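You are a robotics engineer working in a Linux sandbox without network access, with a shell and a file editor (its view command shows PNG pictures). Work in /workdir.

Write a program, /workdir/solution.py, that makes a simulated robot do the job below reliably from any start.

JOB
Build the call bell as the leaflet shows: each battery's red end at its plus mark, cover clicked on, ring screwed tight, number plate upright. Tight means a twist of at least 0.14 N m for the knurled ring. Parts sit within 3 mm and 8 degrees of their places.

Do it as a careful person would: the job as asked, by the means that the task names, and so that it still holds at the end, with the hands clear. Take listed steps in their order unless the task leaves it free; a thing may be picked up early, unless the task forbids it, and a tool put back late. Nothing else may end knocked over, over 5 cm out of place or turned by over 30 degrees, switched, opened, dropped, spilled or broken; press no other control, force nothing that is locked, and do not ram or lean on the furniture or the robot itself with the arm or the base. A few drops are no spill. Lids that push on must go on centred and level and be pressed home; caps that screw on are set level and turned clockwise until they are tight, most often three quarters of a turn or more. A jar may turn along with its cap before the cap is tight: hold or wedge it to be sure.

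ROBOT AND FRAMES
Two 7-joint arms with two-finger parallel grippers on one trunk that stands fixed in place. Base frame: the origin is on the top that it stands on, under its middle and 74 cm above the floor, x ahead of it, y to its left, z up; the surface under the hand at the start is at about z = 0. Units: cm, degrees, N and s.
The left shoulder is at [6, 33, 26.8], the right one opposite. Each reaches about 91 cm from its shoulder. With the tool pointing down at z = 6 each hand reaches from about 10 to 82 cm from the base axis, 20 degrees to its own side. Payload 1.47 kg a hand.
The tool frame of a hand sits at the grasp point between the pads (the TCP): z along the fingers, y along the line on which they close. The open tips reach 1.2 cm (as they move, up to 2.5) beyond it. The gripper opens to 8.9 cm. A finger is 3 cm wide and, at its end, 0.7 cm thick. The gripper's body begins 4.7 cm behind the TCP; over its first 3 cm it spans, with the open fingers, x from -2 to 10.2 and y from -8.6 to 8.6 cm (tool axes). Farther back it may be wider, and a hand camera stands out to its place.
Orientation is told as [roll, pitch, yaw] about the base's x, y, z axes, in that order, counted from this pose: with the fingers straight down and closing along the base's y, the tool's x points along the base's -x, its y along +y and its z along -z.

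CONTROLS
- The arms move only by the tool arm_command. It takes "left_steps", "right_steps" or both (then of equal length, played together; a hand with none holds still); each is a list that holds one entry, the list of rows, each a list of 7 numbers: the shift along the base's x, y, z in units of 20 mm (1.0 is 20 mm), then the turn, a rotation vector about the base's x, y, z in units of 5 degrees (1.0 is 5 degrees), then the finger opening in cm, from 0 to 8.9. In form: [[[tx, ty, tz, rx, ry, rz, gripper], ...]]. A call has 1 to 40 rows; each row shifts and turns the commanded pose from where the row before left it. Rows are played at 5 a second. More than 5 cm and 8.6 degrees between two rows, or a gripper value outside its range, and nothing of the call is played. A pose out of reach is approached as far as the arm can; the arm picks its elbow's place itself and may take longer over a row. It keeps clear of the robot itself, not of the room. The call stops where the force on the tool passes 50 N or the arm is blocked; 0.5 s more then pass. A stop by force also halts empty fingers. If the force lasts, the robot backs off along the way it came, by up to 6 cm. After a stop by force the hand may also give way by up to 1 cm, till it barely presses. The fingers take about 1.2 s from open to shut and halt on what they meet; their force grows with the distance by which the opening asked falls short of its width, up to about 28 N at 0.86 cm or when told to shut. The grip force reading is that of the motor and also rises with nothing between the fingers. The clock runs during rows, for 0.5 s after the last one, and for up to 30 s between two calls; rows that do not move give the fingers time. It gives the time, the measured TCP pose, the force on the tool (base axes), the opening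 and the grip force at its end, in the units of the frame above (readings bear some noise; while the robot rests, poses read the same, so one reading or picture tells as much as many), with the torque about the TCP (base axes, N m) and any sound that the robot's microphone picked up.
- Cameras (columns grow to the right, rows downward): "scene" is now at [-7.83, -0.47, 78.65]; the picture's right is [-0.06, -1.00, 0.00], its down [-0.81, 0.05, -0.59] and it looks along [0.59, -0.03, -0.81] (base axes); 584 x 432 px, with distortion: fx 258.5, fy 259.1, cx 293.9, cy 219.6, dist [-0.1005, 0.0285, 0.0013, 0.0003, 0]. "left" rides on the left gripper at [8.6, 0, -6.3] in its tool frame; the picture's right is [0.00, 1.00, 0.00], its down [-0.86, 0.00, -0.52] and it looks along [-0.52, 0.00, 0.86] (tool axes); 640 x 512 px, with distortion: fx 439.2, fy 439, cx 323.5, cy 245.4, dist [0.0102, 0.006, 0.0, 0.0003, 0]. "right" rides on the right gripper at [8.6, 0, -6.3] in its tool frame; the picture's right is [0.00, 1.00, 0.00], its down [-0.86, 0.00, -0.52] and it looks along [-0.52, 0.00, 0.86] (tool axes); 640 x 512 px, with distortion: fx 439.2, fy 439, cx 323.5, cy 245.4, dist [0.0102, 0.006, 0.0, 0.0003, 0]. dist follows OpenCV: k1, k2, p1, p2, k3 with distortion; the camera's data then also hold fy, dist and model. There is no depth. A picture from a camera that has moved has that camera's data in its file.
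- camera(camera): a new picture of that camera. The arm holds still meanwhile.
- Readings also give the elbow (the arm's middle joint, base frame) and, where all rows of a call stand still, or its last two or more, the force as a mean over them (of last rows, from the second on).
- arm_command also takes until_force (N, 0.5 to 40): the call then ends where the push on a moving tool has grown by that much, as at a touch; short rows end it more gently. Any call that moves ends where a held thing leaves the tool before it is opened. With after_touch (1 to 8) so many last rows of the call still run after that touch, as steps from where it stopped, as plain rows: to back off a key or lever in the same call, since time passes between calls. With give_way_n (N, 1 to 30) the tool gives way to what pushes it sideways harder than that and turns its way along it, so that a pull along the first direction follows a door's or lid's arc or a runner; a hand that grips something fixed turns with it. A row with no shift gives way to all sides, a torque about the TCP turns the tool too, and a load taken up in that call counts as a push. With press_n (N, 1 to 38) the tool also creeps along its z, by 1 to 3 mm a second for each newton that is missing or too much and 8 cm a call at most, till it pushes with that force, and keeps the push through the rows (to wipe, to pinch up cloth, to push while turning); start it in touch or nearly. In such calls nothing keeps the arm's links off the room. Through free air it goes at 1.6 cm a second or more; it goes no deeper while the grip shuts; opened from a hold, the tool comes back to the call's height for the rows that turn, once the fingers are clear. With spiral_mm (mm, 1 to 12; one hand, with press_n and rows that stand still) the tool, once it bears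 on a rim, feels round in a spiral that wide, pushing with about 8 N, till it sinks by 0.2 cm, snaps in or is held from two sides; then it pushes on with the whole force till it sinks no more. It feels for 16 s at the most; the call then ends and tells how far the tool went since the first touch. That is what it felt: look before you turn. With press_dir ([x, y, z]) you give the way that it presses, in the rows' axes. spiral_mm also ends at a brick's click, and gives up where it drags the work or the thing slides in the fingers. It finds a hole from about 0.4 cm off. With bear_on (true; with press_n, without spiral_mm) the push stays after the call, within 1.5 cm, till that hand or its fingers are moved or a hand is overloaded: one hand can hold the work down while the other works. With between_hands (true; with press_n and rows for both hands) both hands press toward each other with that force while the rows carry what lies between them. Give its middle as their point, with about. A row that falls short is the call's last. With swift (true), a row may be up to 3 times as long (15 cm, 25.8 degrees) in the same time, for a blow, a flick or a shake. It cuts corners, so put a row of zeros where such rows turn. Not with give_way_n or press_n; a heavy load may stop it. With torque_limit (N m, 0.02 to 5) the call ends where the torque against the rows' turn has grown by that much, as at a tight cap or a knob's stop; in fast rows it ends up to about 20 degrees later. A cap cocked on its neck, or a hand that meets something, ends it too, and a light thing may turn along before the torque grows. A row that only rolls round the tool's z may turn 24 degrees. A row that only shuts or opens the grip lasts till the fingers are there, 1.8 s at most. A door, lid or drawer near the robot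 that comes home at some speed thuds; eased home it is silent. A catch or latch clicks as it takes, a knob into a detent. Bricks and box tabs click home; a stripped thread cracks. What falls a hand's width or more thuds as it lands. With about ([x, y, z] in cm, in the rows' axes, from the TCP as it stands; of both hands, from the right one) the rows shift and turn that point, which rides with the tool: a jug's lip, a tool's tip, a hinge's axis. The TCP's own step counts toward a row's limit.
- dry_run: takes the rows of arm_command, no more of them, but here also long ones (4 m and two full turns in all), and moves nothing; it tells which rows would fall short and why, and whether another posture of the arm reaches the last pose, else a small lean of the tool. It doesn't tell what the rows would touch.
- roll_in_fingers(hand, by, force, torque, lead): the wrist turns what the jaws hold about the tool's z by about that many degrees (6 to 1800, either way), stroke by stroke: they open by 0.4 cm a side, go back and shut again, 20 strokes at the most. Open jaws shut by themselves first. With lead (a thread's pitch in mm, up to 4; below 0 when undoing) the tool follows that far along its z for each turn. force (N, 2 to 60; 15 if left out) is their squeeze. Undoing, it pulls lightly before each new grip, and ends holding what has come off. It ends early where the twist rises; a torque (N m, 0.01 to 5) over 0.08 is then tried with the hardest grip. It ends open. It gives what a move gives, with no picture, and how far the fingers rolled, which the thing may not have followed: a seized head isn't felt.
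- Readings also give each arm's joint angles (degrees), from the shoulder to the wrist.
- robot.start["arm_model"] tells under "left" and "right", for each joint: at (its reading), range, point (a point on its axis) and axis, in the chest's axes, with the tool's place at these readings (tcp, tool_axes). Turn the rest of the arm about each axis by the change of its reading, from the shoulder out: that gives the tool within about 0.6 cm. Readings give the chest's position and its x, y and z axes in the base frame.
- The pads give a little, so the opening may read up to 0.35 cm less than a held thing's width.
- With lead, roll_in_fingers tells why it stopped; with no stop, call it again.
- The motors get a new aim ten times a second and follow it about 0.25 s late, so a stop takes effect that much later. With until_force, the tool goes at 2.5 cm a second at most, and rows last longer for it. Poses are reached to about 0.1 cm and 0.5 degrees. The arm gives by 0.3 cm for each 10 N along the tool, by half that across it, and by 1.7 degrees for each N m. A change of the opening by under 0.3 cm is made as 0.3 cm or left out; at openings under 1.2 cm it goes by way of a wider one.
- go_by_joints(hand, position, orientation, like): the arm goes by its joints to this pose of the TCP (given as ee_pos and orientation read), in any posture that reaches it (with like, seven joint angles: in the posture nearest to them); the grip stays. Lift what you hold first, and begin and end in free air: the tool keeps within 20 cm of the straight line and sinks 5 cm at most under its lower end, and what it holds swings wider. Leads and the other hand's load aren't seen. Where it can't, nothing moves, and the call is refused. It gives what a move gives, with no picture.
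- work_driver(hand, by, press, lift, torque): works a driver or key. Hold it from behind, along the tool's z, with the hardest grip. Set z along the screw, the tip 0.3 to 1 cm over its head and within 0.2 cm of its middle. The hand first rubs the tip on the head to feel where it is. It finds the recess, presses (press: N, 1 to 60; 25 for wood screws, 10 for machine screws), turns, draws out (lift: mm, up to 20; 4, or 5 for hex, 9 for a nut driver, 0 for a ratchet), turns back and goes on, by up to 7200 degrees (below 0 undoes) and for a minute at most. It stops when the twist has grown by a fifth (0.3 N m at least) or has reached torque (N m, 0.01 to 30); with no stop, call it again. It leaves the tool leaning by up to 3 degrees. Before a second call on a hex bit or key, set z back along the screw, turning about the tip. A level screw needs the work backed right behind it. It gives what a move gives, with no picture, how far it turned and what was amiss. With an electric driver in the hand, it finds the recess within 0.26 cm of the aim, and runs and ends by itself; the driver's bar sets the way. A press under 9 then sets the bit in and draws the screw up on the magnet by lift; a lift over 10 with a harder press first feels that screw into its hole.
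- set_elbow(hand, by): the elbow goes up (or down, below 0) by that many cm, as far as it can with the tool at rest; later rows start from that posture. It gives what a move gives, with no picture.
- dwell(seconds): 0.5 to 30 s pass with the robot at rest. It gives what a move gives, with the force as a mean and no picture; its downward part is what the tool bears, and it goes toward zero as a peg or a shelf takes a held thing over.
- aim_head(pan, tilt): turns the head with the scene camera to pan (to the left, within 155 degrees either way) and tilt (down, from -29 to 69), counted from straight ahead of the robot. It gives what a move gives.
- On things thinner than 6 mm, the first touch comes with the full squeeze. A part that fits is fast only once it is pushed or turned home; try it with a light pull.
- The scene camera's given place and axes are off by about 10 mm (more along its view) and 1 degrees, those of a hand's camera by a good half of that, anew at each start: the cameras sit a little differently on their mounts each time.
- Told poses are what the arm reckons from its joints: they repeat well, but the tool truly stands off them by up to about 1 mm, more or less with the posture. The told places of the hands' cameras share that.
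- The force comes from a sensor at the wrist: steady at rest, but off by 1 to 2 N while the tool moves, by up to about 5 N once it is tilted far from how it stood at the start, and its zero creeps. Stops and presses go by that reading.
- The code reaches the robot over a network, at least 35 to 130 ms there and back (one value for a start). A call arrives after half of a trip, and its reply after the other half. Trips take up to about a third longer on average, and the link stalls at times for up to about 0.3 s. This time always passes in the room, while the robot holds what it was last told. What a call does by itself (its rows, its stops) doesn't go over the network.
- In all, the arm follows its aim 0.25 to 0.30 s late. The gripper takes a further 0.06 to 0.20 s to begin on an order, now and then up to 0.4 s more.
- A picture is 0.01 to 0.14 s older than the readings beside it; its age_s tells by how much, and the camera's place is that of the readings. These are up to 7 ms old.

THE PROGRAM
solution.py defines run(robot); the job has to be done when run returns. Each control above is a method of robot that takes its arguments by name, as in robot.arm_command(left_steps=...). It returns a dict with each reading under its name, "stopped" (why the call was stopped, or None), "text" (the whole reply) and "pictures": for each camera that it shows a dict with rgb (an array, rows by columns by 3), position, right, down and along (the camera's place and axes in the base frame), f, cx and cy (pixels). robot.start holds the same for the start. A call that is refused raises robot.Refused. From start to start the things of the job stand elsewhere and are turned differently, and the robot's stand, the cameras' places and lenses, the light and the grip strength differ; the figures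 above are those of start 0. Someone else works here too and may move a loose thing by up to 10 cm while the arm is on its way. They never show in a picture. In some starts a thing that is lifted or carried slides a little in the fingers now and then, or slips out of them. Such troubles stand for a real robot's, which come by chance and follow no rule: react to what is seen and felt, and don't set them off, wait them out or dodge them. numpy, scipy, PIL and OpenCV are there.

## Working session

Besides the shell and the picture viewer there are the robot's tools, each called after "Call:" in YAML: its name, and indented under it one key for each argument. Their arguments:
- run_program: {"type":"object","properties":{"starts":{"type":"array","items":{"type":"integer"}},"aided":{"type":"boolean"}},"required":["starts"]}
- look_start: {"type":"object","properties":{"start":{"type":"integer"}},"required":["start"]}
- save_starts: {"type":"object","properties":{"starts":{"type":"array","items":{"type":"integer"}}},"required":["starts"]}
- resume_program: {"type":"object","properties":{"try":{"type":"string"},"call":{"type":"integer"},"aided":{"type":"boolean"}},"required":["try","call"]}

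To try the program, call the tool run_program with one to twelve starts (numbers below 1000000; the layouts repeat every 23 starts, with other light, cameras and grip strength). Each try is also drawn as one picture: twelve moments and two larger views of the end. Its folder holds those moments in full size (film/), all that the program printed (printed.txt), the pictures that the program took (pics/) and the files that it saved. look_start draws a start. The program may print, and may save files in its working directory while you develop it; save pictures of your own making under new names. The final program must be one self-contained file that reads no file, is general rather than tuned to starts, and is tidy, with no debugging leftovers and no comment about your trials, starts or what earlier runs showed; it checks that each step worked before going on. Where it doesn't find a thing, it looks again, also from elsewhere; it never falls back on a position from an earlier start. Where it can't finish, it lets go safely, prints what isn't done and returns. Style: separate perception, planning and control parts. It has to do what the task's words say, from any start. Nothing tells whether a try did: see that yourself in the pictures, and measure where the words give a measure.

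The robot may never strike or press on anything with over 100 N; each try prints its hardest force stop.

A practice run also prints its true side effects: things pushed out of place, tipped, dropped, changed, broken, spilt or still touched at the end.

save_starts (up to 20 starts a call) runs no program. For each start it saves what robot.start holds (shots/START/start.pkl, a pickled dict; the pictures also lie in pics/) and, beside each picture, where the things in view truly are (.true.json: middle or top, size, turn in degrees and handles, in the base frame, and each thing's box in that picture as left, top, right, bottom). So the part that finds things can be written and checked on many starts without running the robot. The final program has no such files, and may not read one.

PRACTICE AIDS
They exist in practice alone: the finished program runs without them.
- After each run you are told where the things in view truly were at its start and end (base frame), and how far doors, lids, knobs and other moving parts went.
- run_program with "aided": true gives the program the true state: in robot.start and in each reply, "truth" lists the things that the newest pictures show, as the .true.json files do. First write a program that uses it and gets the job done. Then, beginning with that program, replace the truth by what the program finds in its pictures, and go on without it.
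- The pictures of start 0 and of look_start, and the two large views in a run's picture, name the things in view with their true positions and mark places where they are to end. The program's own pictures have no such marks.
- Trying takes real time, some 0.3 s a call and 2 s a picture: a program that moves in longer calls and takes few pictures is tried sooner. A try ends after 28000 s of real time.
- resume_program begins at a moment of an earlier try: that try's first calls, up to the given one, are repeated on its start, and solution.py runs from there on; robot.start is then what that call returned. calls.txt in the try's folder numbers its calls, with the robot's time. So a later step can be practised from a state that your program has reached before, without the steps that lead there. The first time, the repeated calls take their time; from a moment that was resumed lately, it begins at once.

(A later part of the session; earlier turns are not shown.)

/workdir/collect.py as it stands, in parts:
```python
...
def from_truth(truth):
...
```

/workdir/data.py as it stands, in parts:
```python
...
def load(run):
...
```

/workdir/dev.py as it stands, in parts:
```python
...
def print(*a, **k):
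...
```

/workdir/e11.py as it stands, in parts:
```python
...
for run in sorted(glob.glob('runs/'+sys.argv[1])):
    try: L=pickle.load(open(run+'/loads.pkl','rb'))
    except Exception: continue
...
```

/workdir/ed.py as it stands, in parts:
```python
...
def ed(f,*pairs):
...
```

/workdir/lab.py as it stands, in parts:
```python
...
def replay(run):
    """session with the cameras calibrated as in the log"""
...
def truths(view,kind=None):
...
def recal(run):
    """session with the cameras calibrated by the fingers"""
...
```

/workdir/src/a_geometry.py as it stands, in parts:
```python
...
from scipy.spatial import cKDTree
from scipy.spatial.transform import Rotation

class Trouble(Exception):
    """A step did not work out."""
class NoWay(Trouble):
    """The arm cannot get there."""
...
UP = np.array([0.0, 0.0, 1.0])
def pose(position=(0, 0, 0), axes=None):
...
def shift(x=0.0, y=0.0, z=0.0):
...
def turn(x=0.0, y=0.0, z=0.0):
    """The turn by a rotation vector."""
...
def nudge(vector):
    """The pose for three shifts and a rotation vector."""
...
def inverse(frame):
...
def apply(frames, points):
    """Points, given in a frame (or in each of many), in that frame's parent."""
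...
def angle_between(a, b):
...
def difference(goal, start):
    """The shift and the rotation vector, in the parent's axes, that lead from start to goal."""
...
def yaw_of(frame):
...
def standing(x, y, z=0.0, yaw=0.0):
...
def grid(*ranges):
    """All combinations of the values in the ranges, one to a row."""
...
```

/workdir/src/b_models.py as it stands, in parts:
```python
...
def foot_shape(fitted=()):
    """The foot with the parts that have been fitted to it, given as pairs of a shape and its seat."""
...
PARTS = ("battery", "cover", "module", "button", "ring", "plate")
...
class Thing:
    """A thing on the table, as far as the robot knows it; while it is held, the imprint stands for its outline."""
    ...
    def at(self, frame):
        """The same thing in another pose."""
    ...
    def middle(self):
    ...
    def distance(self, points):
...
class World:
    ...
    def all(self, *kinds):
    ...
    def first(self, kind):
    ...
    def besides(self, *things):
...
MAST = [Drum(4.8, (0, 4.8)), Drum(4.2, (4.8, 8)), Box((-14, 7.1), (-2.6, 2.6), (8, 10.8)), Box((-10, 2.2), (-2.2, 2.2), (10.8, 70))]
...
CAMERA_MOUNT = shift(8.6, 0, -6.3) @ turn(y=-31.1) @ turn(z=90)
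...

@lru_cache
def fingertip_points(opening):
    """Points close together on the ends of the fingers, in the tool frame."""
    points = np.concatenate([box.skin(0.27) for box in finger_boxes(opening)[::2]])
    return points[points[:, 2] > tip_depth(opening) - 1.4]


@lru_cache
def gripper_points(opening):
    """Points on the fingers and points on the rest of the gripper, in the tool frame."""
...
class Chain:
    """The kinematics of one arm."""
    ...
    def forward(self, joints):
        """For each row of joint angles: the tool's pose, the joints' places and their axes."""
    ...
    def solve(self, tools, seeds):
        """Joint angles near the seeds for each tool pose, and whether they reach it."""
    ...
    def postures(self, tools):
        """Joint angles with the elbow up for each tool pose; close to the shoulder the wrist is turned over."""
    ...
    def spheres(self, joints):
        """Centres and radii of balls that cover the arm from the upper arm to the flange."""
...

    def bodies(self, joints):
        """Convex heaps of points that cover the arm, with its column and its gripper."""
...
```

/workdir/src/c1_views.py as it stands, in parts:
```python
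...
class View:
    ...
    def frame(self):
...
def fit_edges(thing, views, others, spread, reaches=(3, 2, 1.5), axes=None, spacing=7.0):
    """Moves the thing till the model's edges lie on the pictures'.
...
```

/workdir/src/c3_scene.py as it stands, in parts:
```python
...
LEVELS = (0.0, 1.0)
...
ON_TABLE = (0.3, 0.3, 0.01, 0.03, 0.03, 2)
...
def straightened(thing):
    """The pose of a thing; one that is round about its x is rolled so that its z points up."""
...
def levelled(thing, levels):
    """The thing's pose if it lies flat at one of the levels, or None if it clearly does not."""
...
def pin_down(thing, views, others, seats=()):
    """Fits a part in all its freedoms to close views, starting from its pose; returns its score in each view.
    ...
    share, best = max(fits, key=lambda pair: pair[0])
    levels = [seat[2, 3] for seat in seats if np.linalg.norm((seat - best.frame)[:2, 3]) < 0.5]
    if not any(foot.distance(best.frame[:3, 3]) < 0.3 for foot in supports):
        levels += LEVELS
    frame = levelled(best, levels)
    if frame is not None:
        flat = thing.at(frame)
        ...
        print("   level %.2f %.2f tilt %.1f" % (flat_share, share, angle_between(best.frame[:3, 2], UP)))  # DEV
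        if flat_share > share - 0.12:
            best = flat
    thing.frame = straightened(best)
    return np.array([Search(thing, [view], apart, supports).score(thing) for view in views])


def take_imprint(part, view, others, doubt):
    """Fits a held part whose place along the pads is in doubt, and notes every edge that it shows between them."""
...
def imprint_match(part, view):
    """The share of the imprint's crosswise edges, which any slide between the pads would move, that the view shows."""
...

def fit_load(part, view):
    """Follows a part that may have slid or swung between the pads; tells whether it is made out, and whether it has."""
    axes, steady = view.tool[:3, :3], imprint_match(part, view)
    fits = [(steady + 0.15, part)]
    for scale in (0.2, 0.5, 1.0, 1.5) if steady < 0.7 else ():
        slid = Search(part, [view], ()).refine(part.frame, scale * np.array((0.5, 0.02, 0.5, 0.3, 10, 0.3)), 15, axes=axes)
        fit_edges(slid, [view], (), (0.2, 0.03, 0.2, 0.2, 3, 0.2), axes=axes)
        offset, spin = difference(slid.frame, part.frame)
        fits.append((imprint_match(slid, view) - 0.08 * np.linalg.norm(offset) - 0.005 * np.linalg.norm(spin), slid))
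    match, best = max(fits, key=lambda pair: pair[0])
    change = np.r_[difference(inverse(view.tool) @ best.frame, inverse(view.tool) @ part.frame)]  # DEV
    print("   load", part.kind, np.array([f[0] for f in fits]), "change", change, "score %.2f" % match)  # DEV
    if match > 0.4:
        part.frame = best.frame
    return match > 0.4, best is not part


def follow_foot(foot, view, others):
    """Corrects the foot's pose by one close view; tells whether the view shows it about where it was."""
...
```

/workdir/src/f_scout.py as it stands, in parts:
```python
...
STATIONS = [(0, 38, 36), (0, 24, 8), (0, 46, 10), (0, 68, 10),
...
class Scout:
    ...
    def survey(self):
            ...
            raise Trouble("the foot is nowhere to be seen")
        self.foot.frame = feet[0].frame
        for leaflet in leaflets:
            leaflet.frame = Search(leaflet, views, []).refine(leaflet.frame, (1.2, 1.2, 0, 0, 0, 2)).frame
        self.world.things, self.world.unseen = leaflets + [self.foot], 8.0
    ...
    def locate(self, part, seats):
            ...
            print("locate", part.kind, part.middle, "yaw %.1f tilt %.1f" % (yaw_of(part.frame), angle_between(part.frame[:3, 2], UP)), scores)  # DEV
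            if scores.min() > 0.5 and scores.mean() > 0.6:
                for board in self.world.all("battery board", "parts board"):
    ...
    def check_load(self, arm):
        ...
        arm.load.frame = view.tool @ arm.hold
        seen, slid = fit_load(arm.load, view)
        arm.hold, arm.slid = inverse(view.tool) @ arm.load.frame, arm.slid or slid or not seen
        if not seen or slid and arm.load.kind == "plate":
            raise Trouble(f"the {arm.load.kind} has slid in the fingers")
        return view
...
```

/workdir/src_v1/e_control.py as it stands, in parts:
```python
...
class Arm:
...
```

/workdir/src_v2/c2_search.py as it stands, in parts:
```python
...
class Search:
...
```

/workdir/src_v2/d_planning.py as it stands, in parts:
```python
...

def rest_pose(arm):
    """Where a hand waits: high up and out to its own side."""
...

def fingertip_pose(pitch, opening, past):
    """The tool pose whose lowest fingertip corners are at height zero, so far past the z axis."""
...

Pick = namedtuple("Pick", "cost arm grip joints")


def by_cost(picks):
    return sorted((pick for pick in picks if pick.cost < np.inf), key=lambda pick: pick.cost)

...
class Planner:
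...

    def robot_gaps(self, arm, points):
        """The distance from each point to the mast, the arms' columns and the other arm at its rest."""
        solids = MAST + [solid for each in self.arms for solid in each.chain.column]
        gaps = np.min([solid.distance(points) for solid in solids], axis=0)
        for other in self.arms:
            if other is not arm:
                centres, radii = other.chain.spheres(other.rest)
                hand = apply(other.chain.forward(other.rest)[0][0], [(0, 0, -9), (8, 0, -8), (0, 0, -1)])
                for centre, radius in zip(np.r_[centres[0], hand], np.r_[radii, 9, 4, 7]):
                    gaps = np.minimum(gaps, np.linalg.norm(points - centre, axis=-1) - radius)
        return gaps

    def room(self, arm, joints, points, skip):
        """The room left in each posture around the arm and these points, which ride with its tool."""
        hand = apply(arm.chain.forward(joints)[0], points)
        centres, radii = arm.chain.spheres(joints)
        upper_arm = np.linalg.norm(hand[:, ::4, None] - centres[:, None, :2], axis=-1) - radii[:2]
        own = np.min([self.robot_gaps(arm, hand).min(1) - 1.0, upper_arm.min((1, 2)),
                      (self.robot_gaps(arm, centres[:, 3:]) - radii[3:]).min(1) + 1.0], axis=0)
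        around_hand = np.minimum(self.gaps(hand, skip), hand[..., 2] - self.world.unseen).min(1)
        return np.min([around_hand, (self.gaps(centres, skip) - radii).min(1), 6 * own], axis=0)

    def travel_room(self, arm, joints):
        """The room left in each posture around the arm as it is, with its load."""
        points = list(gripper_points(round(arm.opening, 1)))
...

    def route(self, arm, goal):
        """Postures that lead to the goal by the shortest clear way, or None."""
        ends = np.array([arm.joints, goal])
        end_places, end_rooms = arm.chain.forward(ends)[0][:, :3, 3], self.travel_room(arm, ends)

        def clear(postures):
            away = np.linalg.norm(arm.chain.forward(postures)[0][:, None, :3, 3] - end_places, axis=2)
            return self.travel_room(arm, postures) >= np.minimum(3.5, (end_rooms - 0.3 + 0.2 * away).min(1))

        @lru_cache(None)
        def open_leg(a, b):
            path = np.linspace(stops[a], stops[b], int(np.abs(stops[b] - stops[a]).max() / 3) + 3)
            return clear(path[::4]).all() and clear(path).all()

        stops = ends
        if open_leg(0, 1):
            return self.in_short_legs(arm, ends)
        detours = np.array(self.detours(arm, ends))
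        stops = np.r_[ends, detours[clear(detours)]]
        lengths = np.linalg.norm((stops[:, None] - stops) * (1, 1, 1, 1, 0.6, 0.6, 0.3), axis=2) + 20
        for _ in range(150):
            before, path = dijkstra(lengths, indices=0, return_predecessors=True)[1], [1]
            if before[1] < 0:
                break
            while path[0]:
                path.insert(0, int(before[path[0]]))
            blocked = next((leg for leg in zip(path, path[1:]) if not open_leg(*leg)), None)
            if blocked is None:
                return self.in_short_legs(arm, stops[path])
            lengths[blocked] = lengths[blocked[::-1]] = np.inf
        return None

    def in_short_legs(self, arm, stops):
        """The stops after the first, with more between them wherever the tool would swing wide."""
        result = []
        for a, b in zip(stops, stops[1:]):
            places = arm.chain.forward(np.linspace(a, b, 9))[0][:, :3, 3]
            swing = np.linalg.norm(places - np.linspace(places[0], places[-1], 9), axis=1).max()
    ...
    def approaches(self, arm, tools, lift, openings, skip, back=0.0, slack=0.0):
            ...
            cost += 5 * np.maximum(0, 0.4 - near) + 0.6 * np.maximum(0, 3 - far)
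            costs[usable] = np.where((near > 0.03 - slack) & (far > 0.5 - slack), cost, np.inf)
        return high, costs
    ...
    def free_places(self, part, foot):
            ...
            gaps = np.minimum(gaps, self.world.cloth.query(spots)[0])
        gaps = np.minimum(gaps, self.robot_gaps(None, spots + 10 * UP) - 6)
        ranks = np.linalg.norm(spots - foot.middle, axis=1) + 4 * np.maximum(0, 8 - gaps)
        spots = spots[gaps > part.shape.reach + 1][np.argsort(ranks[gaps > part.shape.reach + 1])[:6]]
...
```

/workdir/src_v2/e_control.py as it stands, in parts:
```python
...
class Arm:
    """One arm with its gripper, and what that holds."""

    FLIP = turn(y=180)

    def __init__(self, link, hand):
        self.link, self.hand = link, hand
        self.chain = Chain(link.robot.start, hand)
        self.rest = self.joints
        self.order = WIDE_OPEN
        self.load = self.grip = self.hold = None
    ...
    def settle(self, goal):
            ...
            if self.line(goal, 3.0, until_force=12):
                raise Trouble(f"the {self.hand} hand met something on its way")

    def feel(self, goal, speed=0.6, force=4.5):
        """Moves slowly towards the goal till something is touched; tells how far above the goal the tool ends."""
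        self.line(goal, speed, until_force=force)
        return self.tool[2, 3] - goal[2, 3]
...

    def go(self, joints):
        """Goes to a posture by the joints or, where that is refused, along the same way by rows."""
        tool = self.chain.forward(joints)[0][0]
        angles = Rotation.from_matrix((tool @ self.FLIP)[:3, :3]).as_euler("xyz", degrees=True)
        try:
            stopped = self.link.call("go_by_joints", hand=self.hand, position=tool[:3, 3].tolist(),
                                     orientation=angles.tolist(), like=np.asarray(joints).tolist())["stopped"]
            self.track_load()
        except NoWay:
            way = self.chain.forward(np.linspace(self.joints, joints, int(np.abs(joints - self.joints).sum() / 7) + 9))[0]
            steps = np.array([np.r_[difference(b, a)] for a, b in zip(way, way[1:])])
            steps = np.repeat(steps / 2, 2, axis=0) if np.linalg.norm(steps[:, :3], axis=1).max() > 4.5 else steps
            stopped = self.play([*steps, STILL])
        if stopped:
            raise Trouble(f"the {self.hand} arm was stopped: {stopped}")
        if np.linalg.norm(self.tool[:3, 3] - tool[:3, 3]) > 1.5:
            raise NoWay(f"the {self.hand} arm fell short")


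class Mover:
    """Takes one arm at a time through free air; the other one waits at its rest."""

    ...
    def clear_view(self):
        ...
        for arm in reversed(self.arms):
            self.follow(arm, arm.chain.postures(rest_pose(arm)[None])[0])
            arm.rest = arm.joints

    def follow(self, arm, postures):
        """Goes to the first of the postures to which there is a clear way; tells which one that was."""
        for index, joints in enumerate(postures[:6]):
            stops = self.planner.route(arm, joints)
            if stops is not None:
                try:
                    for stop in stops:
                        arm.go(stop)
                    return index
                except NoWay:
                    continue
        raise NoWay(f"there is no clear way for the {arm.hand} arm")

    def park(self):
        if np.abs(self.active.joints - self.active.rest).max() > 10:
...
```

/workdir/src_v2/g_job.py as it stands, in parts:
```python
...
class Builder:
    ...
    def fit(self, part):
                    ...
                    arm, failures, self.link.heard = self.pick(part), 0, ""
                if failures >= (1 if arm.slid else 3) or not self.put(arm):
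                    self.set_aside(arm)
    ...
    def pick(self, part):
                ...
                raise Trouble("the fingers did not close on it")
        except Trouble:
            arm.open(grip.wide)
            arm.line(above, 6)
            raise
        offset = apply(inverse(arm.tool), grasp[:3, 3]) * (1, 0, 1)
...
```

```bash
cd /workdir && cat > p1.py <<'EOF'
from ed import ed
s=open('src/d_planning.py').read()
a=s.index('def rest_pose(arm):'); b=s.index('def fingertip_pose(')
s=s[:a]+s[b:]
a=s.index('    def robot_gaps('); b=s.index('    def travel_room(')
s=s[:a]+'''    def robot_gaps(self, arm, points):
        """The distance from each point to the mast or the arm's own column."""
        return np.min([solid.distance(points) for solid in MAST + arm.chain.column], axis=0)

    def berth_gaps(self, arm, points):
        """How far each point lies outside the wide berth that the robot keeps around the other arm at its rest."""
        other = next(each for each in self.arms if each is not arm)
        centres, radii = other.chain.all_spheres(tuple(other.rest))
        return (cdist(points.reshape(-1, 3), centres) - radii - BERTH).min(1).reshape(points.shape[:-1])

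    def room(self, arm, joints, points, skip):
        """The room left in each posture around the arm and these points, which ride with its tool."""
        hand = apply(arm.chain.forward(joints)[0], points)
        centres, radii = arm.chain.spheres(joints)
        upper_arm = np.linalg.norm(hand[:, ::4, None] - centres[:, None, :2], axis=-1) - radii[:2]
        own = np.min([self.robot_gaps(arm, hand).min(1) - 1.0, upper_arm.min((1, 2)),
                      (self.robot_gaps(arm, centres[:, 3:]) - radii[3:]).min(1) + 1.0,
                      self.berth_gaps(arm, hand[:, ::4]).min(1), (self.berth_gaps(arm, centres) - radii).min(1)], axis=0)
        if arm.refused:
            own = np.minimum(own, 0.1 * (cdist(joints * SWAY, np.array(arm.refused) * SWAY).min(1) - 8))
        around_hand = np.minimum(self.gaps(hand, skip), hand[..., 2] - self.world.unseen).min(1)
        return np.min([around_hand, (self.gaps(centres, skip) - radii).min(1), 6 * own], axis=0)

'''+s[b:]
a=s.index('    def route(self'); b=s.index('    def in_short_legs(')
s=s[:a]+'''    def route(self, arm, goal):
        """Postures that lead to the goal, by a roomy way if there is one; else by a narrow one, or None."""
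        return self.shortest_way(arm, goal, 3.5, 0.2) or self.shortest_way(arm, goal, 1.0, 0.05)

    def shortest_way(self, arm, goal, margin, widening):
        """The stops of the shortest way that keeps the margin, except where it widens from its ends; or None."""
        ends = np.array([arm.joints, goal])
        end_places, end_rooms = arm.chain.forward(ends)[0][:, :3, 3], self.travel_room(arm, ends)

        def clear(postures):
            away = np.linalg.norm(arm.chain.forward(postures)[0][:, None, :3, 3] - end_places, axis=2)
            return self.travel_room(arm, postures) >= np.minimum(margin, (end_rooms - 0.3 + widening * away).min(1))

        @lru_cache(None)
        def open_leg(a, b):
            path = np.linspace(stops[a], stops[b], int(np.abs(stops[b] - stops[a]).max() / 3) + 3)
            return clear(path[::4]).all() and clear(path).all()

        stops = ends
        if open_leg(0, 1):
            return self.in_short_legs(arm, ends)
        detours = np.array(self.detours(arm, ends) + arm.trail[-12:])
        stops = np.r_[ends, detours[clear(detours)]]
        lengths = cdist(stops * SWAY, stops * SWAY) + 20
        for _ in range(150):
            before, path = dijkstra(lengths, indices=0, return_predecessors=True)[1], [1]
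            if before[1] < 0:
                break
            while path[0]:
                path.insert(0, int(before[path[0]]))
            blocked = next((leg for leg in zip(path, path[1:]) if not open_leg(*leg)), None)
            if blocked is None:
                return self.in_short_legs(arm, stops[path])
            lengths[blocked] = lengths[blocked[::-1]] = np.inf
        return None

'''+s[b:]
open('src/d_planning.py','w').write(s)
ed('d_planning.py','''Pick = namedtuple("Pick", "cost arm grip joints")
''','''Pick = namedtuple("Pick", "cost arm grip joints")
REST = np.array([-60.0, -8, 0, 97, 0, 90, 0])
SWAY = np.array([1, 1, 1, 1, 0.6, 0.6, 0.3])
BERTH = 6.5
''','''        gaps = np.minimum(gaps, self.robot_gaps(None, spots + 10 * UP) - 6)
''','''        gaps = np.min([gaps] + [self.robot_gaps(arm, spots + 10 * UP) - 8 for arm in self.arms], axis=0)
''')
ed('a_geometry.py','from scipy.spatial.transform','from scipy.spatial.distance import cdist\nfrom scipy.spatial.transform')
ed('b_models.py','''    def bodies(self, joints):''','''    @lru_cache
    def all_spheres(self, joints):
        """Centres and radii of balls that cover the column, the arm and the gripper in one posture."""
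        centres, radii = self.spheres(joints)
        column = grid(*self.shoulder[:2, None], (4, 12, 20, 28))
        hand = apply(self.forward(joints)[0][0], [(0, 0, -9), (8, 0, -8), (0, 0, -1)])
        return np.r_[column, centres[0], hand], np.r_[5.5, 5.5, 7, 7, radii, 9, 4, 7]

    def bodies(self, joints):''')
s=open('src/e_control.py').read()
a=s.index('    def go(self, joints):'); b=s.index('class Mover:')
s=s[:a]+'''    def go(self, joints):
        """Goes to a posture by the joints, in ever shorter legs where that is refused; notes where it cannot go."""
        tool = self.chain.forward(joints)[0][0]
        angles = Rotation.from_matrix((tool @ self.FLIP)[:3, :3]).as_euler("xyz", degrees=True)
        try:
            stopped = self.link.call("go_by_joints", hand=self.hand, position=tool[:3, 3].tolist(),
                                     orientation=angles.tolist(), like=joints.tolist())["stopped"]
        except NoWay:
            if np.linalg.norm((joints - self.joints) * SWAY) < 36:
                self.refused.append(joints)
                raise
            self.go((self.joints + joints) / 2)
            return self.go(joints)
        self.trail.append(self.joints)
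        self.track_load()
        if stopped or np.linalg.norm(self.tool[:3, 3] - tool[:3, 3]) > 1.5:
            self.refused.append(joints)
            raise NoWay(f"the {self.hand} arm did not get there")


'''+s[b:]
a=s.index('    def follow(self'); b=s.index('    def park(')
s=s[:a]+'''    def follow(self, arm, postures):
        """Goes to the first of the postures to which there is a clear way; tells which one that was."""
        for index, joints in enumerate(postures[:6]):
            for _ in range(4):
                stops = self.planner.route(arm, joints)
                if stops is None:
                    break
                with suppress(NoWay):
                    for stop in stops:
                        arm.go(stop)
                    return index
        raise NoWay(f"there is no clear way for the {arm.hand} arm")

'''+s[b:]
open('src/e_control.py','w').write(s)
ed('e_control.py','''        self.rest = self.joints
        self.order''','''        self.rest, self.trail, self.refused = self.joints, [], []
        self.order''','''arm.chain.postures(rest_pose(arm)[None])[0])''','''[REST])''',
'''                raise Trouble(f"the {self.hand} hand met something on its way")
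''','''                raise Trouble(f"the {self.hand} hand met something on its way")
        offset, spin = difference(goal, self.tool)
        if np.linalg.norm(offset) > 0.3 or np.linalg.norm(spin) > 3:
            raise NoWay(f"the {self.hand} arm fell short")
''')
ed('d_planning.py','''        """Postures that lead to the goal, by a roomy way if there is one; else by a narrow one, or None."""
''','''        """Postures that lead to the goal, by a roomy way if there is one; else by a narrow one, or None."""
        if any(np.linalg.norm((goal - joints) * SWAY) < 8 for joints in arm.refused):
            return None
''')
EOF
python p1.py; grep -h "go [lr]" runs/021_*/log.txt | grep -o "dq [0-9]*" | awk '{print int($2/3)*3}' | sort -n | uniq -c | tr '\n' ' '
```

```text
    678 0      83 3      23 6       5 9       1 12       1 15       1 24       1 33       1 42       1 75 
```

```bash
cd /workdir && cat > p1.py <<'EOF'
from ed import ed
ed('e_control.py','''        self.rest, self.trail, self.refused = self.joints, [], []
''','''        self.rest, self.trail, self.refused, self.shunned = self.joints, [], [], []
''','''            self.follow(arm, [REST])
            arm.rest = arm.joints
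''','''            self.follow(arm, [REST])
            arm.rest, arm.refused = arm.joints, []
''','''    """One arm with its gripper, and what that holds."""
''','''    """One arm with its gripper, and what that holds.

    It remembers postures: those it has passed, those it was refused and those from which a pick has failed.
    """
''')
ed('d_planning.py','''            costs[usable] = np.where''','''            cost += sum(3.0 * (np.linalg.norm((high[usable] - joints) * SWAY, axis=1) < 6) for joints in arm.shunned)
            costs[usable] = np.where''')
ed('g_job.py','''        except Trouble:
            arm.open(grip.wide)
''','''        except Trouble:
            arm.shunned.append(joints)
            arm.open(grip.wide)
''')
ed('f_scout.py','''        self.foot.frame = feet[0].frame
''','''        self.foot.frame = feet[0].frame
        fit_edges(self.foot, views, leaflets, ON_TABLE)
''')
ed('c3_scene.py','''        if flat_share > share - 0.12:
            best = flat
    thing.frame = straightened(best)
''','''        if flat_share > share - 0.12:
            best = flat
        elif flat.middle[2] > best.middle[2]:
            best = thing.at(frame)
    thing.frame = shift(z=max(0.0, -apply(best.frame, thing.shape.corners)[:, 2].min())) @ straightened(best)
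''','''    return np.array([Search(thing, [view], apart, supports).score(thing) for view in views])''',
'''    return np.array([Search(thing, [view], apart, supports).score(best) for view in views])''')
EOF
python p1.py; cat > e18.py <<'EOF'
from lab import *
import io,contextlib
out=[]
for run in sorted(glob.glob(sys.argv[1])):
    cams,V=recal(run); n=0; fitted=[]; order=[]
    for l in open(run+'/log.txt'):
        m=re.search(r'picture (\d+)',l)
        if m: n=int(m.group(1))
        m=re.match(r'locate (\w+) \[(.*?)\]',l)
        if m and m.group(1) in sys.argv[2:]:
            k=m.group(1); est=np.array(m.group(2).split(),float); vs=[V[n-1],V[n]]
            T=truths(vs[1]); T+=[t for t in truths(vs[0]) if not any(u.kind==t.kind and np.linalg.norm(u.middle-t.middle)<1 for u in T)]
            c=[t for t in T if t.kind==k]
            if not c: continue
            t=min(c,key=lambda t:np.linalg.norm(t.middle-est))
            if np.linalg.norm(t.middle-est)>1.5: continue
            others=[u for u in T if u is not t]; foot=[u for u in T if u.kind=='foot']; S=[]
            if foot:
                foot=foot[0]; foot.frame[2,3]=0; on=[u for u in others if u.kind in PARTS and foot.distance(u.frame[:3,3]*(1,1,0)+UP)<0]
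                foot.shape=foot_shape([(u.shape,inverse(foot.frame)@u.frame) for u in on]); others=[u for u in others if u not in on]; S=[foot.frame@s for s in seats([1,1])[k]]
            p=t.at(shift(.1,-.1)@t.frame); b=io.StringIO()
            with contextlib.redirect_stdout(b): sc=pin_down(p,vs,others,S)
            tilt=angle_between(p.frame[:3,2],UP); e=p.middle-t.middle
            flag=tilt>2 or np.abs(e).max()>.17 or sc.min()<.6
            out.append(flag)
            if flag: print(run[5:],n,k,t.middle,'err',e,'tilt %.0f'%tilt,sc,b.getvalue().strip(),flush=True)
print(len(out),sum(out))
EOF
time python e18.py 'runs/021_*' ring button plate module cover battery
```

```text
021_start0 48 module [56.6   2.2   2.49] err [-0.05 -0.02 -0.01] tilt 0 [0.54 0.79] level 0.84 0.85 tilt 0.2
021_start0 58 ring [82.7  3.6  1.9] err [-0.02  0.    0.02] tilt 18 [0.77 0.83] 
021_start0 77 ring [56.7  2.2  3.5] err [ 0.05 -0.01 -0.08] tilt 15 [0.8  0.36] 
021_start0 80 ring [56.7  2.2  3.5] err [ 0.02  0.01 -0.02] tilt 16 [0.49 0.77] 
021_start0 82 ring [56.7  2.2  3.5] err [ 0.02 -0.02 -0.03] tilt 16 [0.78 0.82] 
021_start0 87 ring [54.3 20.8  1.1] err [ 0.02 -0.01 -0.03] tilt 0 [0.52 0.82] level 0.93 0.93 tilt 0.2
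021_start0 109 plate [51.1   5.6   4.89] err [ 0.02  0.06 -0.06] tilt 10 [0.76 0.82] 
021_start1 23 battery [25.9  0.9  1.4] err [-0.03 -0.02 -0.04] tilt 17 [0.81 0.78] 
021_start1 53 module [72.5  22.4   1.69] err [ 0.01 -0.02  0.09] tilt 25 [0.81 0.68] 
021_start1 81 ring [52.7 17.4  3. ] err [-0.04 -0.12 -0.08] tilt 0 [0.59 0.69] level 0.85 0.86 tilt 0.3
021_start11 18 battery [25.9  4.9  1.7] err [ 0.11 -0.07  0.01] tilt 0 [0. 0.] level 0.70 0.74 tilt 28.6
021_start11 20 battery [25.9  4.9  1.7] err [ 0.12 -0.07  0.01] tilt 0 [0. 0.] level 0.73 0.74 tilt 12.3
021_start11 22 battery [25.9  4.9  1.7] err [ 0.1  -0.06 -0.  ] tilt 0 [0. 0.] level 0.69 0.80 tilt 6.4
021_start11 24 battery [25.9  4.9  1.7] err [ 0.08 -0.07 -0.01] tilt 0 [0. 0.] level 0.78 0.82 tilt 2.5
021_start11 26 battery [25.9  4.9  1.7] err [ 0.09 -0.06 -0.01] tilt 0 [0. 0.] level 0.78 0.82 tilt 13.5
021_start11 28 battery [25.9  4.9  1.7] err [ 0.09 -0.01 -0.03] tilt 0 [0. 0.] level 0.79 0.77 tilt 52.5
021_start11 34 battery [48.4  9.9  2.6] err [1.63 1.14 0.38] tilt 16 [0. 0.] 
021_start11 38 battery [30.1 22.7  0.7] err [ 0.19  0.05 -0.02] tilt 0 [0. 0.] level 0.83 0.82 tilt 18.9
021_start11 42 battery [30.1 22.8  0.7] err [0.08 0.02 0.02] tilt 0 [0. 0.] level 0.79 0.79 tilt 7.7
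021_start11 44 battery [30.1 22.8  0.7] err [0.16 0.02 0.05] tilt 0 [0. 0.] level 0.74 0.74 tilt 12.5
021_start11 46 battery [30.1 22.8  0.7] err [ 0.11  0.01 -0.02] tilt 0 [0. 0.] level 0.80 0.82 tilt 0.9
021_start11 48 battery [30.1 22.8  0.7] err [ 0.1   0.02 -0.02] tilt 0 [0. 0.] level 0.77 0.77 tilt 8.9
021_start11 50 battery [30.1 22.8  0.7] err [ 0.1   0.03 -0.01] tilt 0 [0. 0.] level 0.75 0.78 tilt 5.5
021_start11 52 battery [30.1 22.8  0.7] err [0.13 0.01 0.02] tilt 0 [0. 0.] level 0.76 0.73 tilt 5.0
021_start11 54 battery [30.1 22.8  0.7] err [ 0.09  0.03 -0.02] tilt 0 [0. 0.] level 0.76 0.76 tilt 5.0
021_start11 56 battery [30.1 22.8  0.7] err [ 0.12  0.02 -0.01] tilt 0 [0. 0.] level 0.77 0.79 tilt 6.1
021_start11 58 battery [30.1 22.8  0.7] err [0.14 0.01 0.01] tilt 0 [0. 0.] level 0.79 0.79 tilt 6.4
021_start11 60 battery [30.1 22.8  0.7] err [ 0.12 -0.01  0.02] tilt 0 [0. 0.] level 0.82 0.81 tilt 5.3
021_start11 62 battery [30.1 22.8  0.7] err [ 0.1   0.01 -0.02] tilt 0 [0. 0.] level 0.79 0.79 tilt 0.3
021_start14 71 ring [41.7 37.4  2.1] err [-0.05  0.06 -0.03] tilt 0 [0.47 0.83] level 0.93 0.94 tilt 0.4
021_start14 90 ring [21.1  23.3   2.71] err [-0.02  0.08  0.3 ] tilt 0 [0.56 0.56] level 0.39 0.84 tilt 0.6
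021_start2 28 battery [ 17.3 -29.    0.7] err [-0.09  0.03  0.07] tilt 0 [0. 0.] level 0.79 0.79 tilt 7.6
021_start2 32 battery [32.  -3.1  0.7] err [ 0.05 -0.05  0.01] tilt 0 [0. 0.] level 0.74 0.75 tilt 21.9
021_start2 38 battery [15.8 -0.2  2.4] err [1.74 2.22 0.05] tilt 0 [0.74 0.8 ] level 0.89 0.92 tilt 14.3
021_start2 40 battery [15.8 -0.2  2.4] err [ 0.07 -0.03 -0.05] tilt 0 [0. 0.] level 0.58 0.64 tilt 17.3
021_start2 52 module [17.   22.    1.79] err [ 0.07 -0.04  0.04] tilt 28 [0.82 0.79] 
021_start2 60 button [35.3  14.5   1.58] err [ 0.    0.08 -0.02] tilt 27 [0.8  0.79] 
021_start2 89 ring [21.2  6.8  3. ] err [ 0.01 -0.06 -0.03] tilt 0 [0.6  0.74] level 0.84 0.84 tilt 0.2
021_start2 95 plate [35.   23.6   3.99] err [-0.07  0.02 -0.02] tilt 0 [0.75 0.52] level 0.79 0.84 tilt 0.3
021_start5 13 battery [ 16.4 -34.3   0.7] err [-0.07  0.01 -0.  ] tilt 0 [0. 0.] level 0.74 0.88 tilt 4.7
021_start5 24 battery [ 16.4 -34.3   0.7] err [ 0.13 -0.06 -0.01] tilt 0 [0. 0.] level 0.72 0.80 tilt 24.7
021_start5 30 battery [19.8  0.1  2.7] err [ 0.02 -0.01 -0.07] tilt 7 [0. 0.] 
021_start5 32 battery [19.9  0.   2.4] err [ 0.02 -0.01 -0.04] tilt 0 [0. 0.] level 0.68 0.64 tilt 15.0
021_start8 12 battery [37.2 22.9  0.7] err [-0.    0.03  0.03] tilt 0 [0. 0.] level 0.73 0.80 tilt 13.0
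021_start8 18 battery [53.3  6.6  2.4] err [ 0.02 -0.09  0.04] tilt 0 [0. 0.] level 0.76 0.78 tilt 9.1
021_start8 20 battery [53.4  6.5  2.4] err [ 0.01 -0.05  0.07] tilt 0 [0. 0.] level 0.71 0.72 tilt 2.2
165 46
real	1m25.605s
user	1m23.645s
sys	0m2.313s
```

```bash
cd /workdir && cat > p1.py <<'EOF'
from ed import ed
ed('c3_scene.py','''    levels = [seat[2, 3] for seat in seats if np.linalg.norm((seat - best.frame)[:2, 3]) < 0.5]
    if not any(foot.distance(best.frame[:3, 3]) < 0.3 for foot in supports):
        levels += LEVELS
    frame = levelled(best, levels)
''','''    levels = [seat[2, 3] for seat in seats if np.linalg.norm((seat - best.frame)[:2, 3]) < 0.5]
    on_foot = levels or any(foot.distance(best.frame[:3, 3]) < 0.3 for foot in supports)
    frame = levelled(best, levels if on_foot else LEVELS)
''','''        elif flat.middle[2] > best.middle[2]:''','''        elif flat.middle[2] > best.middle[2] and not on_foot:''')
ed('f_scout.py','scores.min() > 0.5 and scores.mean() > 0.6','scores.min() > 0.33 and scores.mean() > 0.57')
s=open('src/c3_scene.py').read()
a=s.index('def fit_load('); b=s.index('def follow_foot(')
s=s[:a]+'''def fit_load(part, view):
    """Follows a part that has clearly slid or swung between the pads; tells whether it has."""
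    axes, steady = view.tool[:3, :3], imprint_match(part, view)
    fits = [(max(steady + 0.2, 0.55), part)]
    for scale in (0.2, 0.5, 1.0, 1.5) if steady < 0.65 else ():
        slid = Search(part, [view], ()).refine(part.frame, scale * np.array((0.5, 0.02, 0.5, 0.3, 10, 0.3)), 15, axes=axes)
        fit_edges(slid, [view], (), (0.2, 0.03, 0.2, 0.2, 3, 0.2), axes=axes)
        offset, spin = difference(slid.frame, part.frame)
        fits.append((imprint_match(slid, view) - 0.08 * np.linalg.norm(offset) - 0.005 * np.linalg.norm(spin), slid))
    match, best = max(fits, key=lambda pair: pair[0])
    change = np.r_[difference(inverse(view.tool) @ best.frame, inverse(view.tool) @ part.frame)]  # DEV
    print("   load", part.kind, "steady %.2f" % steady, np.array([f[0] for f in fits]), "change", change, "SLID" * (best is not part))  # DEV
    part.frame = best.frame
    return best is not part


'''+s[b:]
open('src/c3_scene.py','w').write(s)
ed('f_scout.py','''        seen, slid = fit_load(arm.load, view)
        arm.hold, arm.slid = inverse(view.tool) @ arm.load.frame, arm.slid or slid or not seen
        if not seen or slid and arm.load.kind == "plate":
''','''        slid = fit_load(arm.load, view)
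        arm.hold, arm.slid = inverse(view.tool) @ arm.load.frame, arm.slid or slid
        if slid and arm.load.kind == "plate":
''')
EOF
python p1.py; cat > e19.py <<'EOF'
from lab import *
import io,contextlib
rng=np.random.default_rng(0); R={}
for run in sorted(glob.glob(sys.argv[1])):
    try: Ls=pickle.load(open(run+'/loads.pkl','rb'))
    except Exception: continue
    cams,V=replay(run)
    for L in Ls:
        v=V[L['n']]; b=io.StringIO()
        with contextlib.redirect_stdout(b):
            if L['tag']=='imprint':
                p=Thing(L['kind'],L['before']); take_imprint(p,v,[],.12); hold=inverse(v.tool)@p.frame; continue
            p.frame=v.tool@hold; st=imprint_match(p,v); slid=fit_load(p,v); txt=b.getvalue()
            d=np.r_[rng.normal()*.3,0,rng.normal()*.3,0,rng.normal()*6,0]
            p.frame=v.tool@nudge(d)@hold; e0=np.linalg.norm(p.middle-p.at(v.tool@hold).middle); s2=fit_load(p,v); e1=np.linalg.norm(p.middle-p.at(v.tool@hold).middle); an=np.linalg.norm(difference(p.frame,v.tool@hold)[1])
        R.setdefault(L['kind'],[]).append((st,slid,s2,e0,e1,an))
        if slid: print(run[5:],L['n'],txt.strip())
for k,r in R.items():
    r=np.array(r,float); print(k,len(r),'steady',np.percentile(r[:,0],[0,10,50]),'false',r[:,1].sum(),'found',r[:,2].mean().round(2),'err',np.percentile(r[:,4],[50,80,95]),np.percentile(r[:,5],[50,80,95]))
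EOF
time python e19.py 'runs/021_*'
```

```text
021_start0 74 load ring steady 0.37 [0.57 0.67 0.68 0.67 0.66] change [-0.   -0.08  0.    0.53 -0.01  0.4 ] SLID
021_start0 75 load ring steady 0.35 [ 0.55  0.35  0.65  0.68 -0.02] change [ 0.01 -0.07 -0.01  0.25  0.12  0.45] SLID
021_start1 56 load module steady 0.61 [0.81 0.65 0.66 0.83 0.67] change [-0.   -0.09 -0.    1.62 -0.05 -0.83] SLID
021_start8 35 load cover steady 0.37 [0.57 0.58 0.58 0.57 0.58] change [-0.   -0.03  0.01  0.75  0.03 -1.06] SLID
021_start8 36 load cover steady 0.36 [0.56 0.6  0.61 0.57 0.35] change [ 0.02 -0.1  -0.02  1.44  0.04 -0.67] SLID
021_start8 75 load plate steady 0.33 [0.55 0.58 0.29 0.47 0.48] change [ 0.1   0.04  0.11 -0.45  1.17  0.16] SLID
battery 31 steady [0.43 0.47 0.71] false 0.0 found 0.68 err [0.04 0.39 0.68] [0.59 2.25 7.76]
cover 12 steady [0.36 0.38 0.65] false 2.0 found 0.83 err [0.04 0.17 0.54] [1.36 2.24 8.09]
module 12 steady [0.5  0.55 0.89] false 1.0 found 0.83 err [0.02 0.18 0.34] [0.43 1.44 3.37]
button 20 steady [0.34 0.54 0.7 ] false 0.0 found 0.75 err [0.05 0.34 0.72] [0.69 2.76 7.87]
ring 19 steady [0.13 0.15 0.62] false 2.0 found 0.63 err [0.06 0.34 0.4 ] [0.32 2.77 6.15]
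plate 15 steady [0.26 0.27 0.4 ] false 1.0 found 0.47 err [0.48 0.87 1.33] [ 2.7   8.26 17.41]
real	1m4.343s
user	1m25.041s
sys	0m1.767s
```

```bash
cd /workdir && cat > p1.py <<'EOF'
from ed import ed
ed('c3_scene.py','''    change = np.r_[difference(inverse(view.tool) @ best.frame, inverse(view.tool) @ part.frame)]  # DEV
''','''    offset, spin = (axes.T @ change for change in difference(best.frame, part.frame))
''','"change", change, "SLID" * (best is not part))','"change", offset, spin)','''    return best is not part
''','''    return np.hypot(offset[0], offset[2]) > 0.2 or abs(spin[1]) > 3
''','"""Follows a part that has clearly slid or swung between the pads; tells whether it has."""','"""Follows a part where it has clearly moved between the pads; tells whether it has slid or swung by much."""')
ed('g_job.py','failures >= (1 if arm.slid else 3)','failures >= (1 if arm.slid else 2)')
EOF
python p1.py; cat > sim.py <<'EOF'
"""kinematic rehearsal of the whole job from the true layouts: python sim.py [-j seed] [-v] starts..."""
import lab
from tp import *
import io,contextlib,os,builtins
G=lab.__dict__
class Bot:
    class Refused(Exception): pass
    def __init__(s,st):
        s.start=st; s.r={k:v for k,v in st.items() if k!='pictures'}; s.ch={h:Chain(st,h) for h in('left','right')}; s.n=0; s.short=[]; s.minroom=99; s.legs=0
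    def setq(s,h,q):
        f=s.ch[h].forward(q)[0][0]; s.r[h+'_joint angles']=q; s.r[h+'_ee_pos']=f[:3,3]; s.r[h+'_orientation']=Rotation.from_matrix((f@Arm.FLIP)[:3,:3]).as_euler('xyz',degrees=True)
    def out(s,stopped=None): s.n+=1; return dict(s.r,stopped=stopped,text='heard: snap')
    def go_by_joints(s,hand,position,orientation,like): s.setq(hand,np.array(like)); s.legs+=1; return s.out()
    def arm_command(s,left_steps=None,right_steps=None,**k):
        h='left' if left_steps else 'right'; q=np.array(s.r[h+'_joint angles'],float); f=s.ch[h].forward(q)[0][0]; rows=np.array((left_steps or right_steps)[0])
        for i,r in enumerate(rows):
            f=pose(f[:3,3]+2*r[:3],turn(*(5*r[3:6]))[:3,:3]@f[:3,:3])
            if i%6==5 or i==len(rows)-1: q2,ok=s.ch[h].solve(f[None],q); q=q2[0]
        if not ok[0]: s.short.append(q.round())
        s.setq(h,q); w=rows[-1][6]; arm=[a for a in s.b.mover.arms if a.hand==h][0]
        if w==0: w=s.width
        s.r[h+'_grip_width']=w
        if 'torque_limit' in k:
            s.turned+=6*len(rows); return s.out('torque' if s.turned>800 else None)
        return s.out()
class V: 
    def __init__(s,eye): s.eye=eye
def layout(s,seed=None):
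    f=f'/tmp/truth{s}.pkl'
    if not os.path.exists(f): pickle.dump(truth_of(s),open(f,'wb'))
    w=from_truth(pickle.load(open(f,'rb')))
    for t in w.things:
        z=t.frame[2,3]
        if t.kind in PARTS: t.frame[2,3]=0 if z<.15 and all(b.distance(apply(t.frame,t.shape.skin)).min()>0 for b in w.all('battery board','parts board')) else 1
        else: t.frame[2,3]=0
    if seed is not None:
        rng=np.random.default_rng(seed*100+s)
        for t in w.things:
            if t.kind in PARTS[:-1]+('foot',) and rng.random()<.4:
                for _ in range(50):
                    f=standing(*(t.frame[:2,3]+rng.uniform(-7,7,2)),0,yaw_of(t.frame)+rng.normal()*20); u=t.at(f)
                    if t.kind!='foot' and any(b.distance(f[:3,3]+.5*UP)<0 for b in w.all('battery board','parts board')): f[2,3]=1.01
                    P=apply(f,t.shape.skin)
                    if all(o.distance(P).min()>0.03 and u.distance(apply(o.frame,o.shape.skin)).min()>0.03 for o in w.besides(t)) and min(np.linalg.norm(P[:,:2]-c,axis=1).min() for c in((6,33),(6,-33),(0,0)))>9 and np.abs(apply(inverse(w.first('leaflet').frame),f[:3,3])[1])>12: t.frame=f; break
    return w
def rehearse(s,seed=None,verbose=False):
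    st=pickle.load(open(f'shots/{s}/start.pkl','rb')); bot=Bot(st); bot.turned=0; bot.width=0; b=bot.b=Builder(bot); sc=b.scout; w=layout(s,seed); ev=[]
    sc.snap=lambda arm: V((arm.tool@CAMERA_MOUNT)[:3,3])
    def survey():
        b.mover.clear_view()
        for i,x,y in STATIONS[:4]:
            try: sc.look_at(sc.arms[i],np.array([x,y,0.]),[52],tilts=(0,10,20))
            except NoWay: ev.append('NOSTATION%d'%x)
        sc.foot.frame=w.first('foot').frame; b.world.things=[sc.foot]+w.besides(w.first('foot')); b.world.cloth=w.cloth; b.world.unseen=0
        sc.close_views(sc.foot.middle); return [1,-1]
    def locate(part,seats):
        arm,vs=sc.close_views(part.middle); d=max(np.linalg.norm(v.eye-part.middle) for v in vs); a=angle_between(vs[0].eye-part.middle,vs[1].eye-part.middle)
        if d>30 or a<22: ev.append('view(%s d%.0f a%.0f)'%(part.kind[:3],d,a))
    sc.survey=survey; sc.locate=locate; sc.prepare=sc.check_foot=sc.check_part=sc.note_load=sc.check_load=lambda *a:None
    tr=b.mover.travel; pk=b.pick; ph=b.press_home; ti=b.tighten; sa=b.set_aside
    def pick(part):
        for a in b.mover.arms: a.holds=(lambda a:lambda w:(setattr(bot,'width',w-.15),bot.r.__setitem__(a.hand+'_grip_width',w-.15),b.link.readings.__setitem__(a.hand+'_grip_width',w-.15),True)[-1])(a)
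        arm=pk(part); ev.append('%s:%s%.0f%s'%(part.kind[:3],arm.hand[0],angle_between(arm.grip.hold[:3,2],-UP),'F'*int(abs(arm.joints[4])>80))); return arm
    def press_home(part,seat): bot.width=0; part.frame=b.foot.frame@seat; ph(part,seat)
    def set_aside(arm):
        ev.append('aside'); f=arm.feel; arm.feel=lambda goal,speed: f(goal if speed>1 else shift(z=1.5)@goal); sa(arm); del arm.feel
    b.pick=pick; b.press_home=press_home; b.set_aside=set_aside; b.insert=lambda arm,goal: arm.line(goal)
    def pr(*a,**k):
        if verbose: builtins.print(*a)
        if ': ' in str(a[0]) and str(a[0]) not in ev: ev.append(str(a[0]))
    G['print']=pr; t0=time.time()
    try: b.build(); res='ok'
    except Trouble as t: res='FAIL %s'%t
    try: b.mover.park()
    except Trouble: res+=' NOPARK'
    builtins.print('%2d'%s,res,' '.join(ev),'legs',bot.legs,'short',bot.short[:2] or '','%.0fs'%(time.time()-t0),flush=True); return b
if __name__=='__main__':
    A=sys.argv[1:]; seed=None
    if A[0]=='-j': seed=int(A[1]); A=A[2:]
    v=A[0]=='-v'
    for s in A[v:]: rehearse(int(s),seed,v)
EOF
export OMP_NUM_THREADS=1 OPENBLAS_NUM_THREADS=1; (timeout 560 python sim.py 0 2 6 8 10 12 14 16 18 20 22 > /tmp/a.txt 2>&1 & timeout 560 python sim.py 1 3 5 7 9 11 13 15 17 19 21 4 > /tmp/b.txt 2>&1; wait); cat /tmp/a.txt /tmp/b.txt | cut -c1-300
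```

```text
 0 ok bat:l25 bat:l25 cov:l0 mod:l0 but:l0 rin:l35 pla:l24 legs 78 short  23s
 2 ok bat:l25 bat:r35F aside bat:r25 cov:r12 mod:r24 but:r0 rin:r12 pla:r0 legs 91 short  28s
 6 ok bat:l25 bat:l25 cov:l0 mod:l12 but:l0 rin:l0 pla:l12 legs 74 short  21s
 8 ok bat:l25 bat:l17 cov:l0 mod:l0 but:l12 rin:l0 pla:l12 legs 75 short  23s
10 ok bat:l25 bat:l25 cov:l0 mod:l0 but:l0 rin:l0 pla:l0 legs 76 short  23s
12 ok bat:r44 bat:l17 cov:l0 mod:l0 but:l35 rin:l0 pla:l12 legs 82 short  24s
14 FAIL the battery could not be fitted bat:l34F aside battery: there is no clear way for the left arm aside aside aside aside aside aside aside aside aside aside aside legs 20 short  39s
16 FAIL the battery could not be fitted bat:l25 battery: there is no way to get hold of it legs 44 short  20s
18 ok bat:l25F bat:l17F cov:l0 mod:l12 but:l12 rin:l12 pla:r12 legs 98 short  39s
20 ok bat:l25 bat:l25 cov:l0 mod:l0 but:l0 rin:l0 pla:l0 legs 74 short  24s
22 ok bat:l34 bat:l25 cov:l0 mod:l0 but:l12 rin:l0 pla:l12 legs 79 short  26s
 1 ok bat:l17 bat:l25 cov:l0 mod:l0 but:l0 rin:l24 pla:l24 legs 74 short  23s
 3 ok bat:l25 bat:l25 cov:l0 mod:l0 but:l12 rin:l0 pla:l0 legs 74 short  25s
 5 FAIL the battery could not be fitted bat:r17F battery: there is no way to get hold of it legs 73 short  21s
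 7 ok bat:l25 bat:l34 cov:l0 mod:l0 but:l24 rin:l0 pla:l0 legs 75 short  23s
 9 ok bat:l25 bat:l44 cov:l0 mod:l0 but:l0 rin:l12 pla:l0 legs 77 short  27s
11 ok bat:l25 bat:l25 cov:l0 mod:l0 but:l0 rin:l0 pla:l0 legs 71 short  24s
13 ok bat:l25 bat:l0 cov:l0 mod:l0 but:l0 rin:l12 pla:l12 legs 78 short  25s
15 ok bat:l25 bat:l25 cov:l0 mod:l12 but:l0 rin:l0 pla:l12 legs 74 short  22s
17 ok bat:l25 bat:l25 cov:l0 mod:l0 but:l12 rin:l0 pla:l12 legs 80 short  23s
19 ok bat:l25 bat:l25 cov:l0 mod:l12 but:l0 rin:l0 pla:l0 legs 77 short  23s
21 ok bat:l25 bat:l17 cov:l0 mod:l0 but:l0 rin:l0 pla:l0 legs 72 short [array([ 67., -25.,   1., 173., -32.,  30.,  96.]), array([ 67., -25.,   2., 173., -32.,  29.,  96.])] 25s
 4 FAIL the battery could not be fitted bat:l25 battery: there is no way to get hold of it legs 45 short  18s
```

```bash
cd /workdir && cat > t9.py <<'EOF'
from sim import *
def why(b,part):
    P=b.planner
    for arm in P.arms:
        ways=HANDLING[part.kind].ways; gs=[Grip(part,*w) for w in ways]; tools=np.array([part.frame@g.grasp for g in gs])
        low,ok=arm.chain.postures(tools); high,ok2=arm.chain.solve(shift(z=PICK_LIFT)@tools@shift(z=-PICK_BACK),low); rows=[]
        for w,g,t,q,qh,o,o2 in zip(ways,gs,tools,low,high,ok,ok2):
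            f,body=gripper_points(g.wide); H=apply(t,body); c,r=arm.chain.spheres(q)
            rows.append((min(P.gaps(apply(t,f),[part]).min(),P.robot_gaps(arm,apply(t,f)).min()-.6),P.gaps(H,[part]).min()-.5,P.robot_gaps(arm,H).min()-1.08,P.berth_gaps(arm,H).min(),o-.5,o2-.5,(np.linalg.norm(H[:,None]-c[0,:2],axis=-1)-8).min(),(P.robot_gaps(arm,c[:,3:])-r[3:]).min()+1,(P.berth_gaps(arm,c)-r).min(),(P.gaps(c,[part])-r).min()-.5))
        rows=np.array(rows); print(arm.hand,part.middle,round(yaw_of(part.frame)),dict(zip('near hand own berth ik ik2 upper armown armberth arm'.split(),np.cumprod(rows>0,1).sum(0).tolist())))
        for k in np.nonzero((rows[:,:4]>0).all(1))[0][:int(os.environ.get('N',0))]: print('   ',ways[k][:4],low[k].round(),rows[k,4:])
        for p in P.pickings(arm,part)[:3]: print('  pick',round(p.cost,1),p.joints.round(),P.route(arm,p.joints) is not None)
if __name__=='__main__':
  for s in sys.argv[1:]:
    b=rehearse(int(s)); why(b,b.world.first(b.todo[0]))
EOF
export OMP_NUM_THREADS=1 OPENBLAS_NUM_THREADS=1; (N=6 python t9.py 16 4 > /tmp/a.txt 2>&1 & N=6 python t9.py 5 >/tmp/b.txt 2>&1; wait); cat /tmp/a.txt /tmp/b.txt | cut -c1-220
```

```text
16 FAIL the battery could not be fitted bat:l25 battery: there is no way to get hold of it legs 44 short  21s
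left [19.2 20.5  0.7] 15 {'near': 5, 'hand': 5, 'own': 2, 'berth': 2, 'ik': 0, 'ik2': 0, 'upper': 0, 'armown': 0, 'armberth': 0, 'arm': 0}
    (90, 0, 1, 0) [  39.   -0.    2.  158. -170.  -22.  -34.] [-0.5  -0.5  18.81  5.17 31.61 10.63]
    (270, 0, -1, 0) [  39.   -0.    2.  158. -170.  -22.  146.] [-0.5  -0.5  18.81  5.17 31.6  10.63]
right [19.2 20.5  0.7] 15 {'near': 5, 'hand': 5, 'own': 5, 'berth': 0, 'ik': 0, 'ik2': 0, 'upper': 0, 'armown': 0, 'armberth': 0, 'arm': 0}
 4 FAIL the battery could not be fitted bat:l25 battery: there is no way to get hold of it legs 45 short  18s
left [6.8 3.1 0.7] 149 {'near': 27, 'hand': 26, 'own': 0, 'berth': 0, 'ik': 0, 'ik2': 0, 'upper': 0, 'armown': 0, 'armberth': 0, 'arm': 0}
right [6.8 3.1 0.7] 149 {'near': 27, 'hand': 26, 'own': 0, 'berth': 0, 'ik': 0, 'ik2': 0, 'upper': 0, 'armown': 0, 'armberth': 0, 'arm': 0}
 5 FAIL the battery could not be fitted bat:r17F battery: there is no way to get hold of it legs 73 short  20s
left [ 16.4 -34.3   0.7] -8 {'near': 154, 'hand': 154, 'own': 154, 'berth': 0, 'ik': 0, 'ik2': 0, 'upper': 0, 'armown': 0, 'armberth': 0, 'arm': 0}
right [ 16.4 -34.3   0.7] -8 {'near': 128, 'hand': 128, 'own': 19, 'berth': 19, 'ik': 0, 'ik2': 0, 'upper': 0, 'armown': 0, 'armberth': 0, 'arm': 0}
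    (0, -25, 0, 0) [   3.   15.  -11.  152. -170.  -38.  175.] [-0.5  -0.5  17.02  6.47 40.39 11.08]
    (0, -25, -0.5, 0) [   2.   15.  -11.  153. -170.  -38.  175.] [-0.5  -0.5  16.91  5.99 40.38 11.08]
    (0, -25, 0.5, 0) [   3.   16.  -12.  151. -170.  -39.  175.] [-0.5  -0.5  17.14  6.96 40.39 11.08]
    (0, -25, -1.1, 0) [   2.   14.  -11.  154. -170.  -37.  176.] [-0.5  -0.5  16.78  5.41 40.37 11.08]
    (0, -25, 1.1, 0) [   3.   16.  -12.  150. -170.  -39.  175.] [-0.5  -0.5  17.28  7.55 40.4  11.08]
    (0, -25, 1.7, 0) [   3.   17.  -12.  149. -170.  -40.  174.] [-0.5  -0.5  17.43  8.13 40.42 11.07]
```

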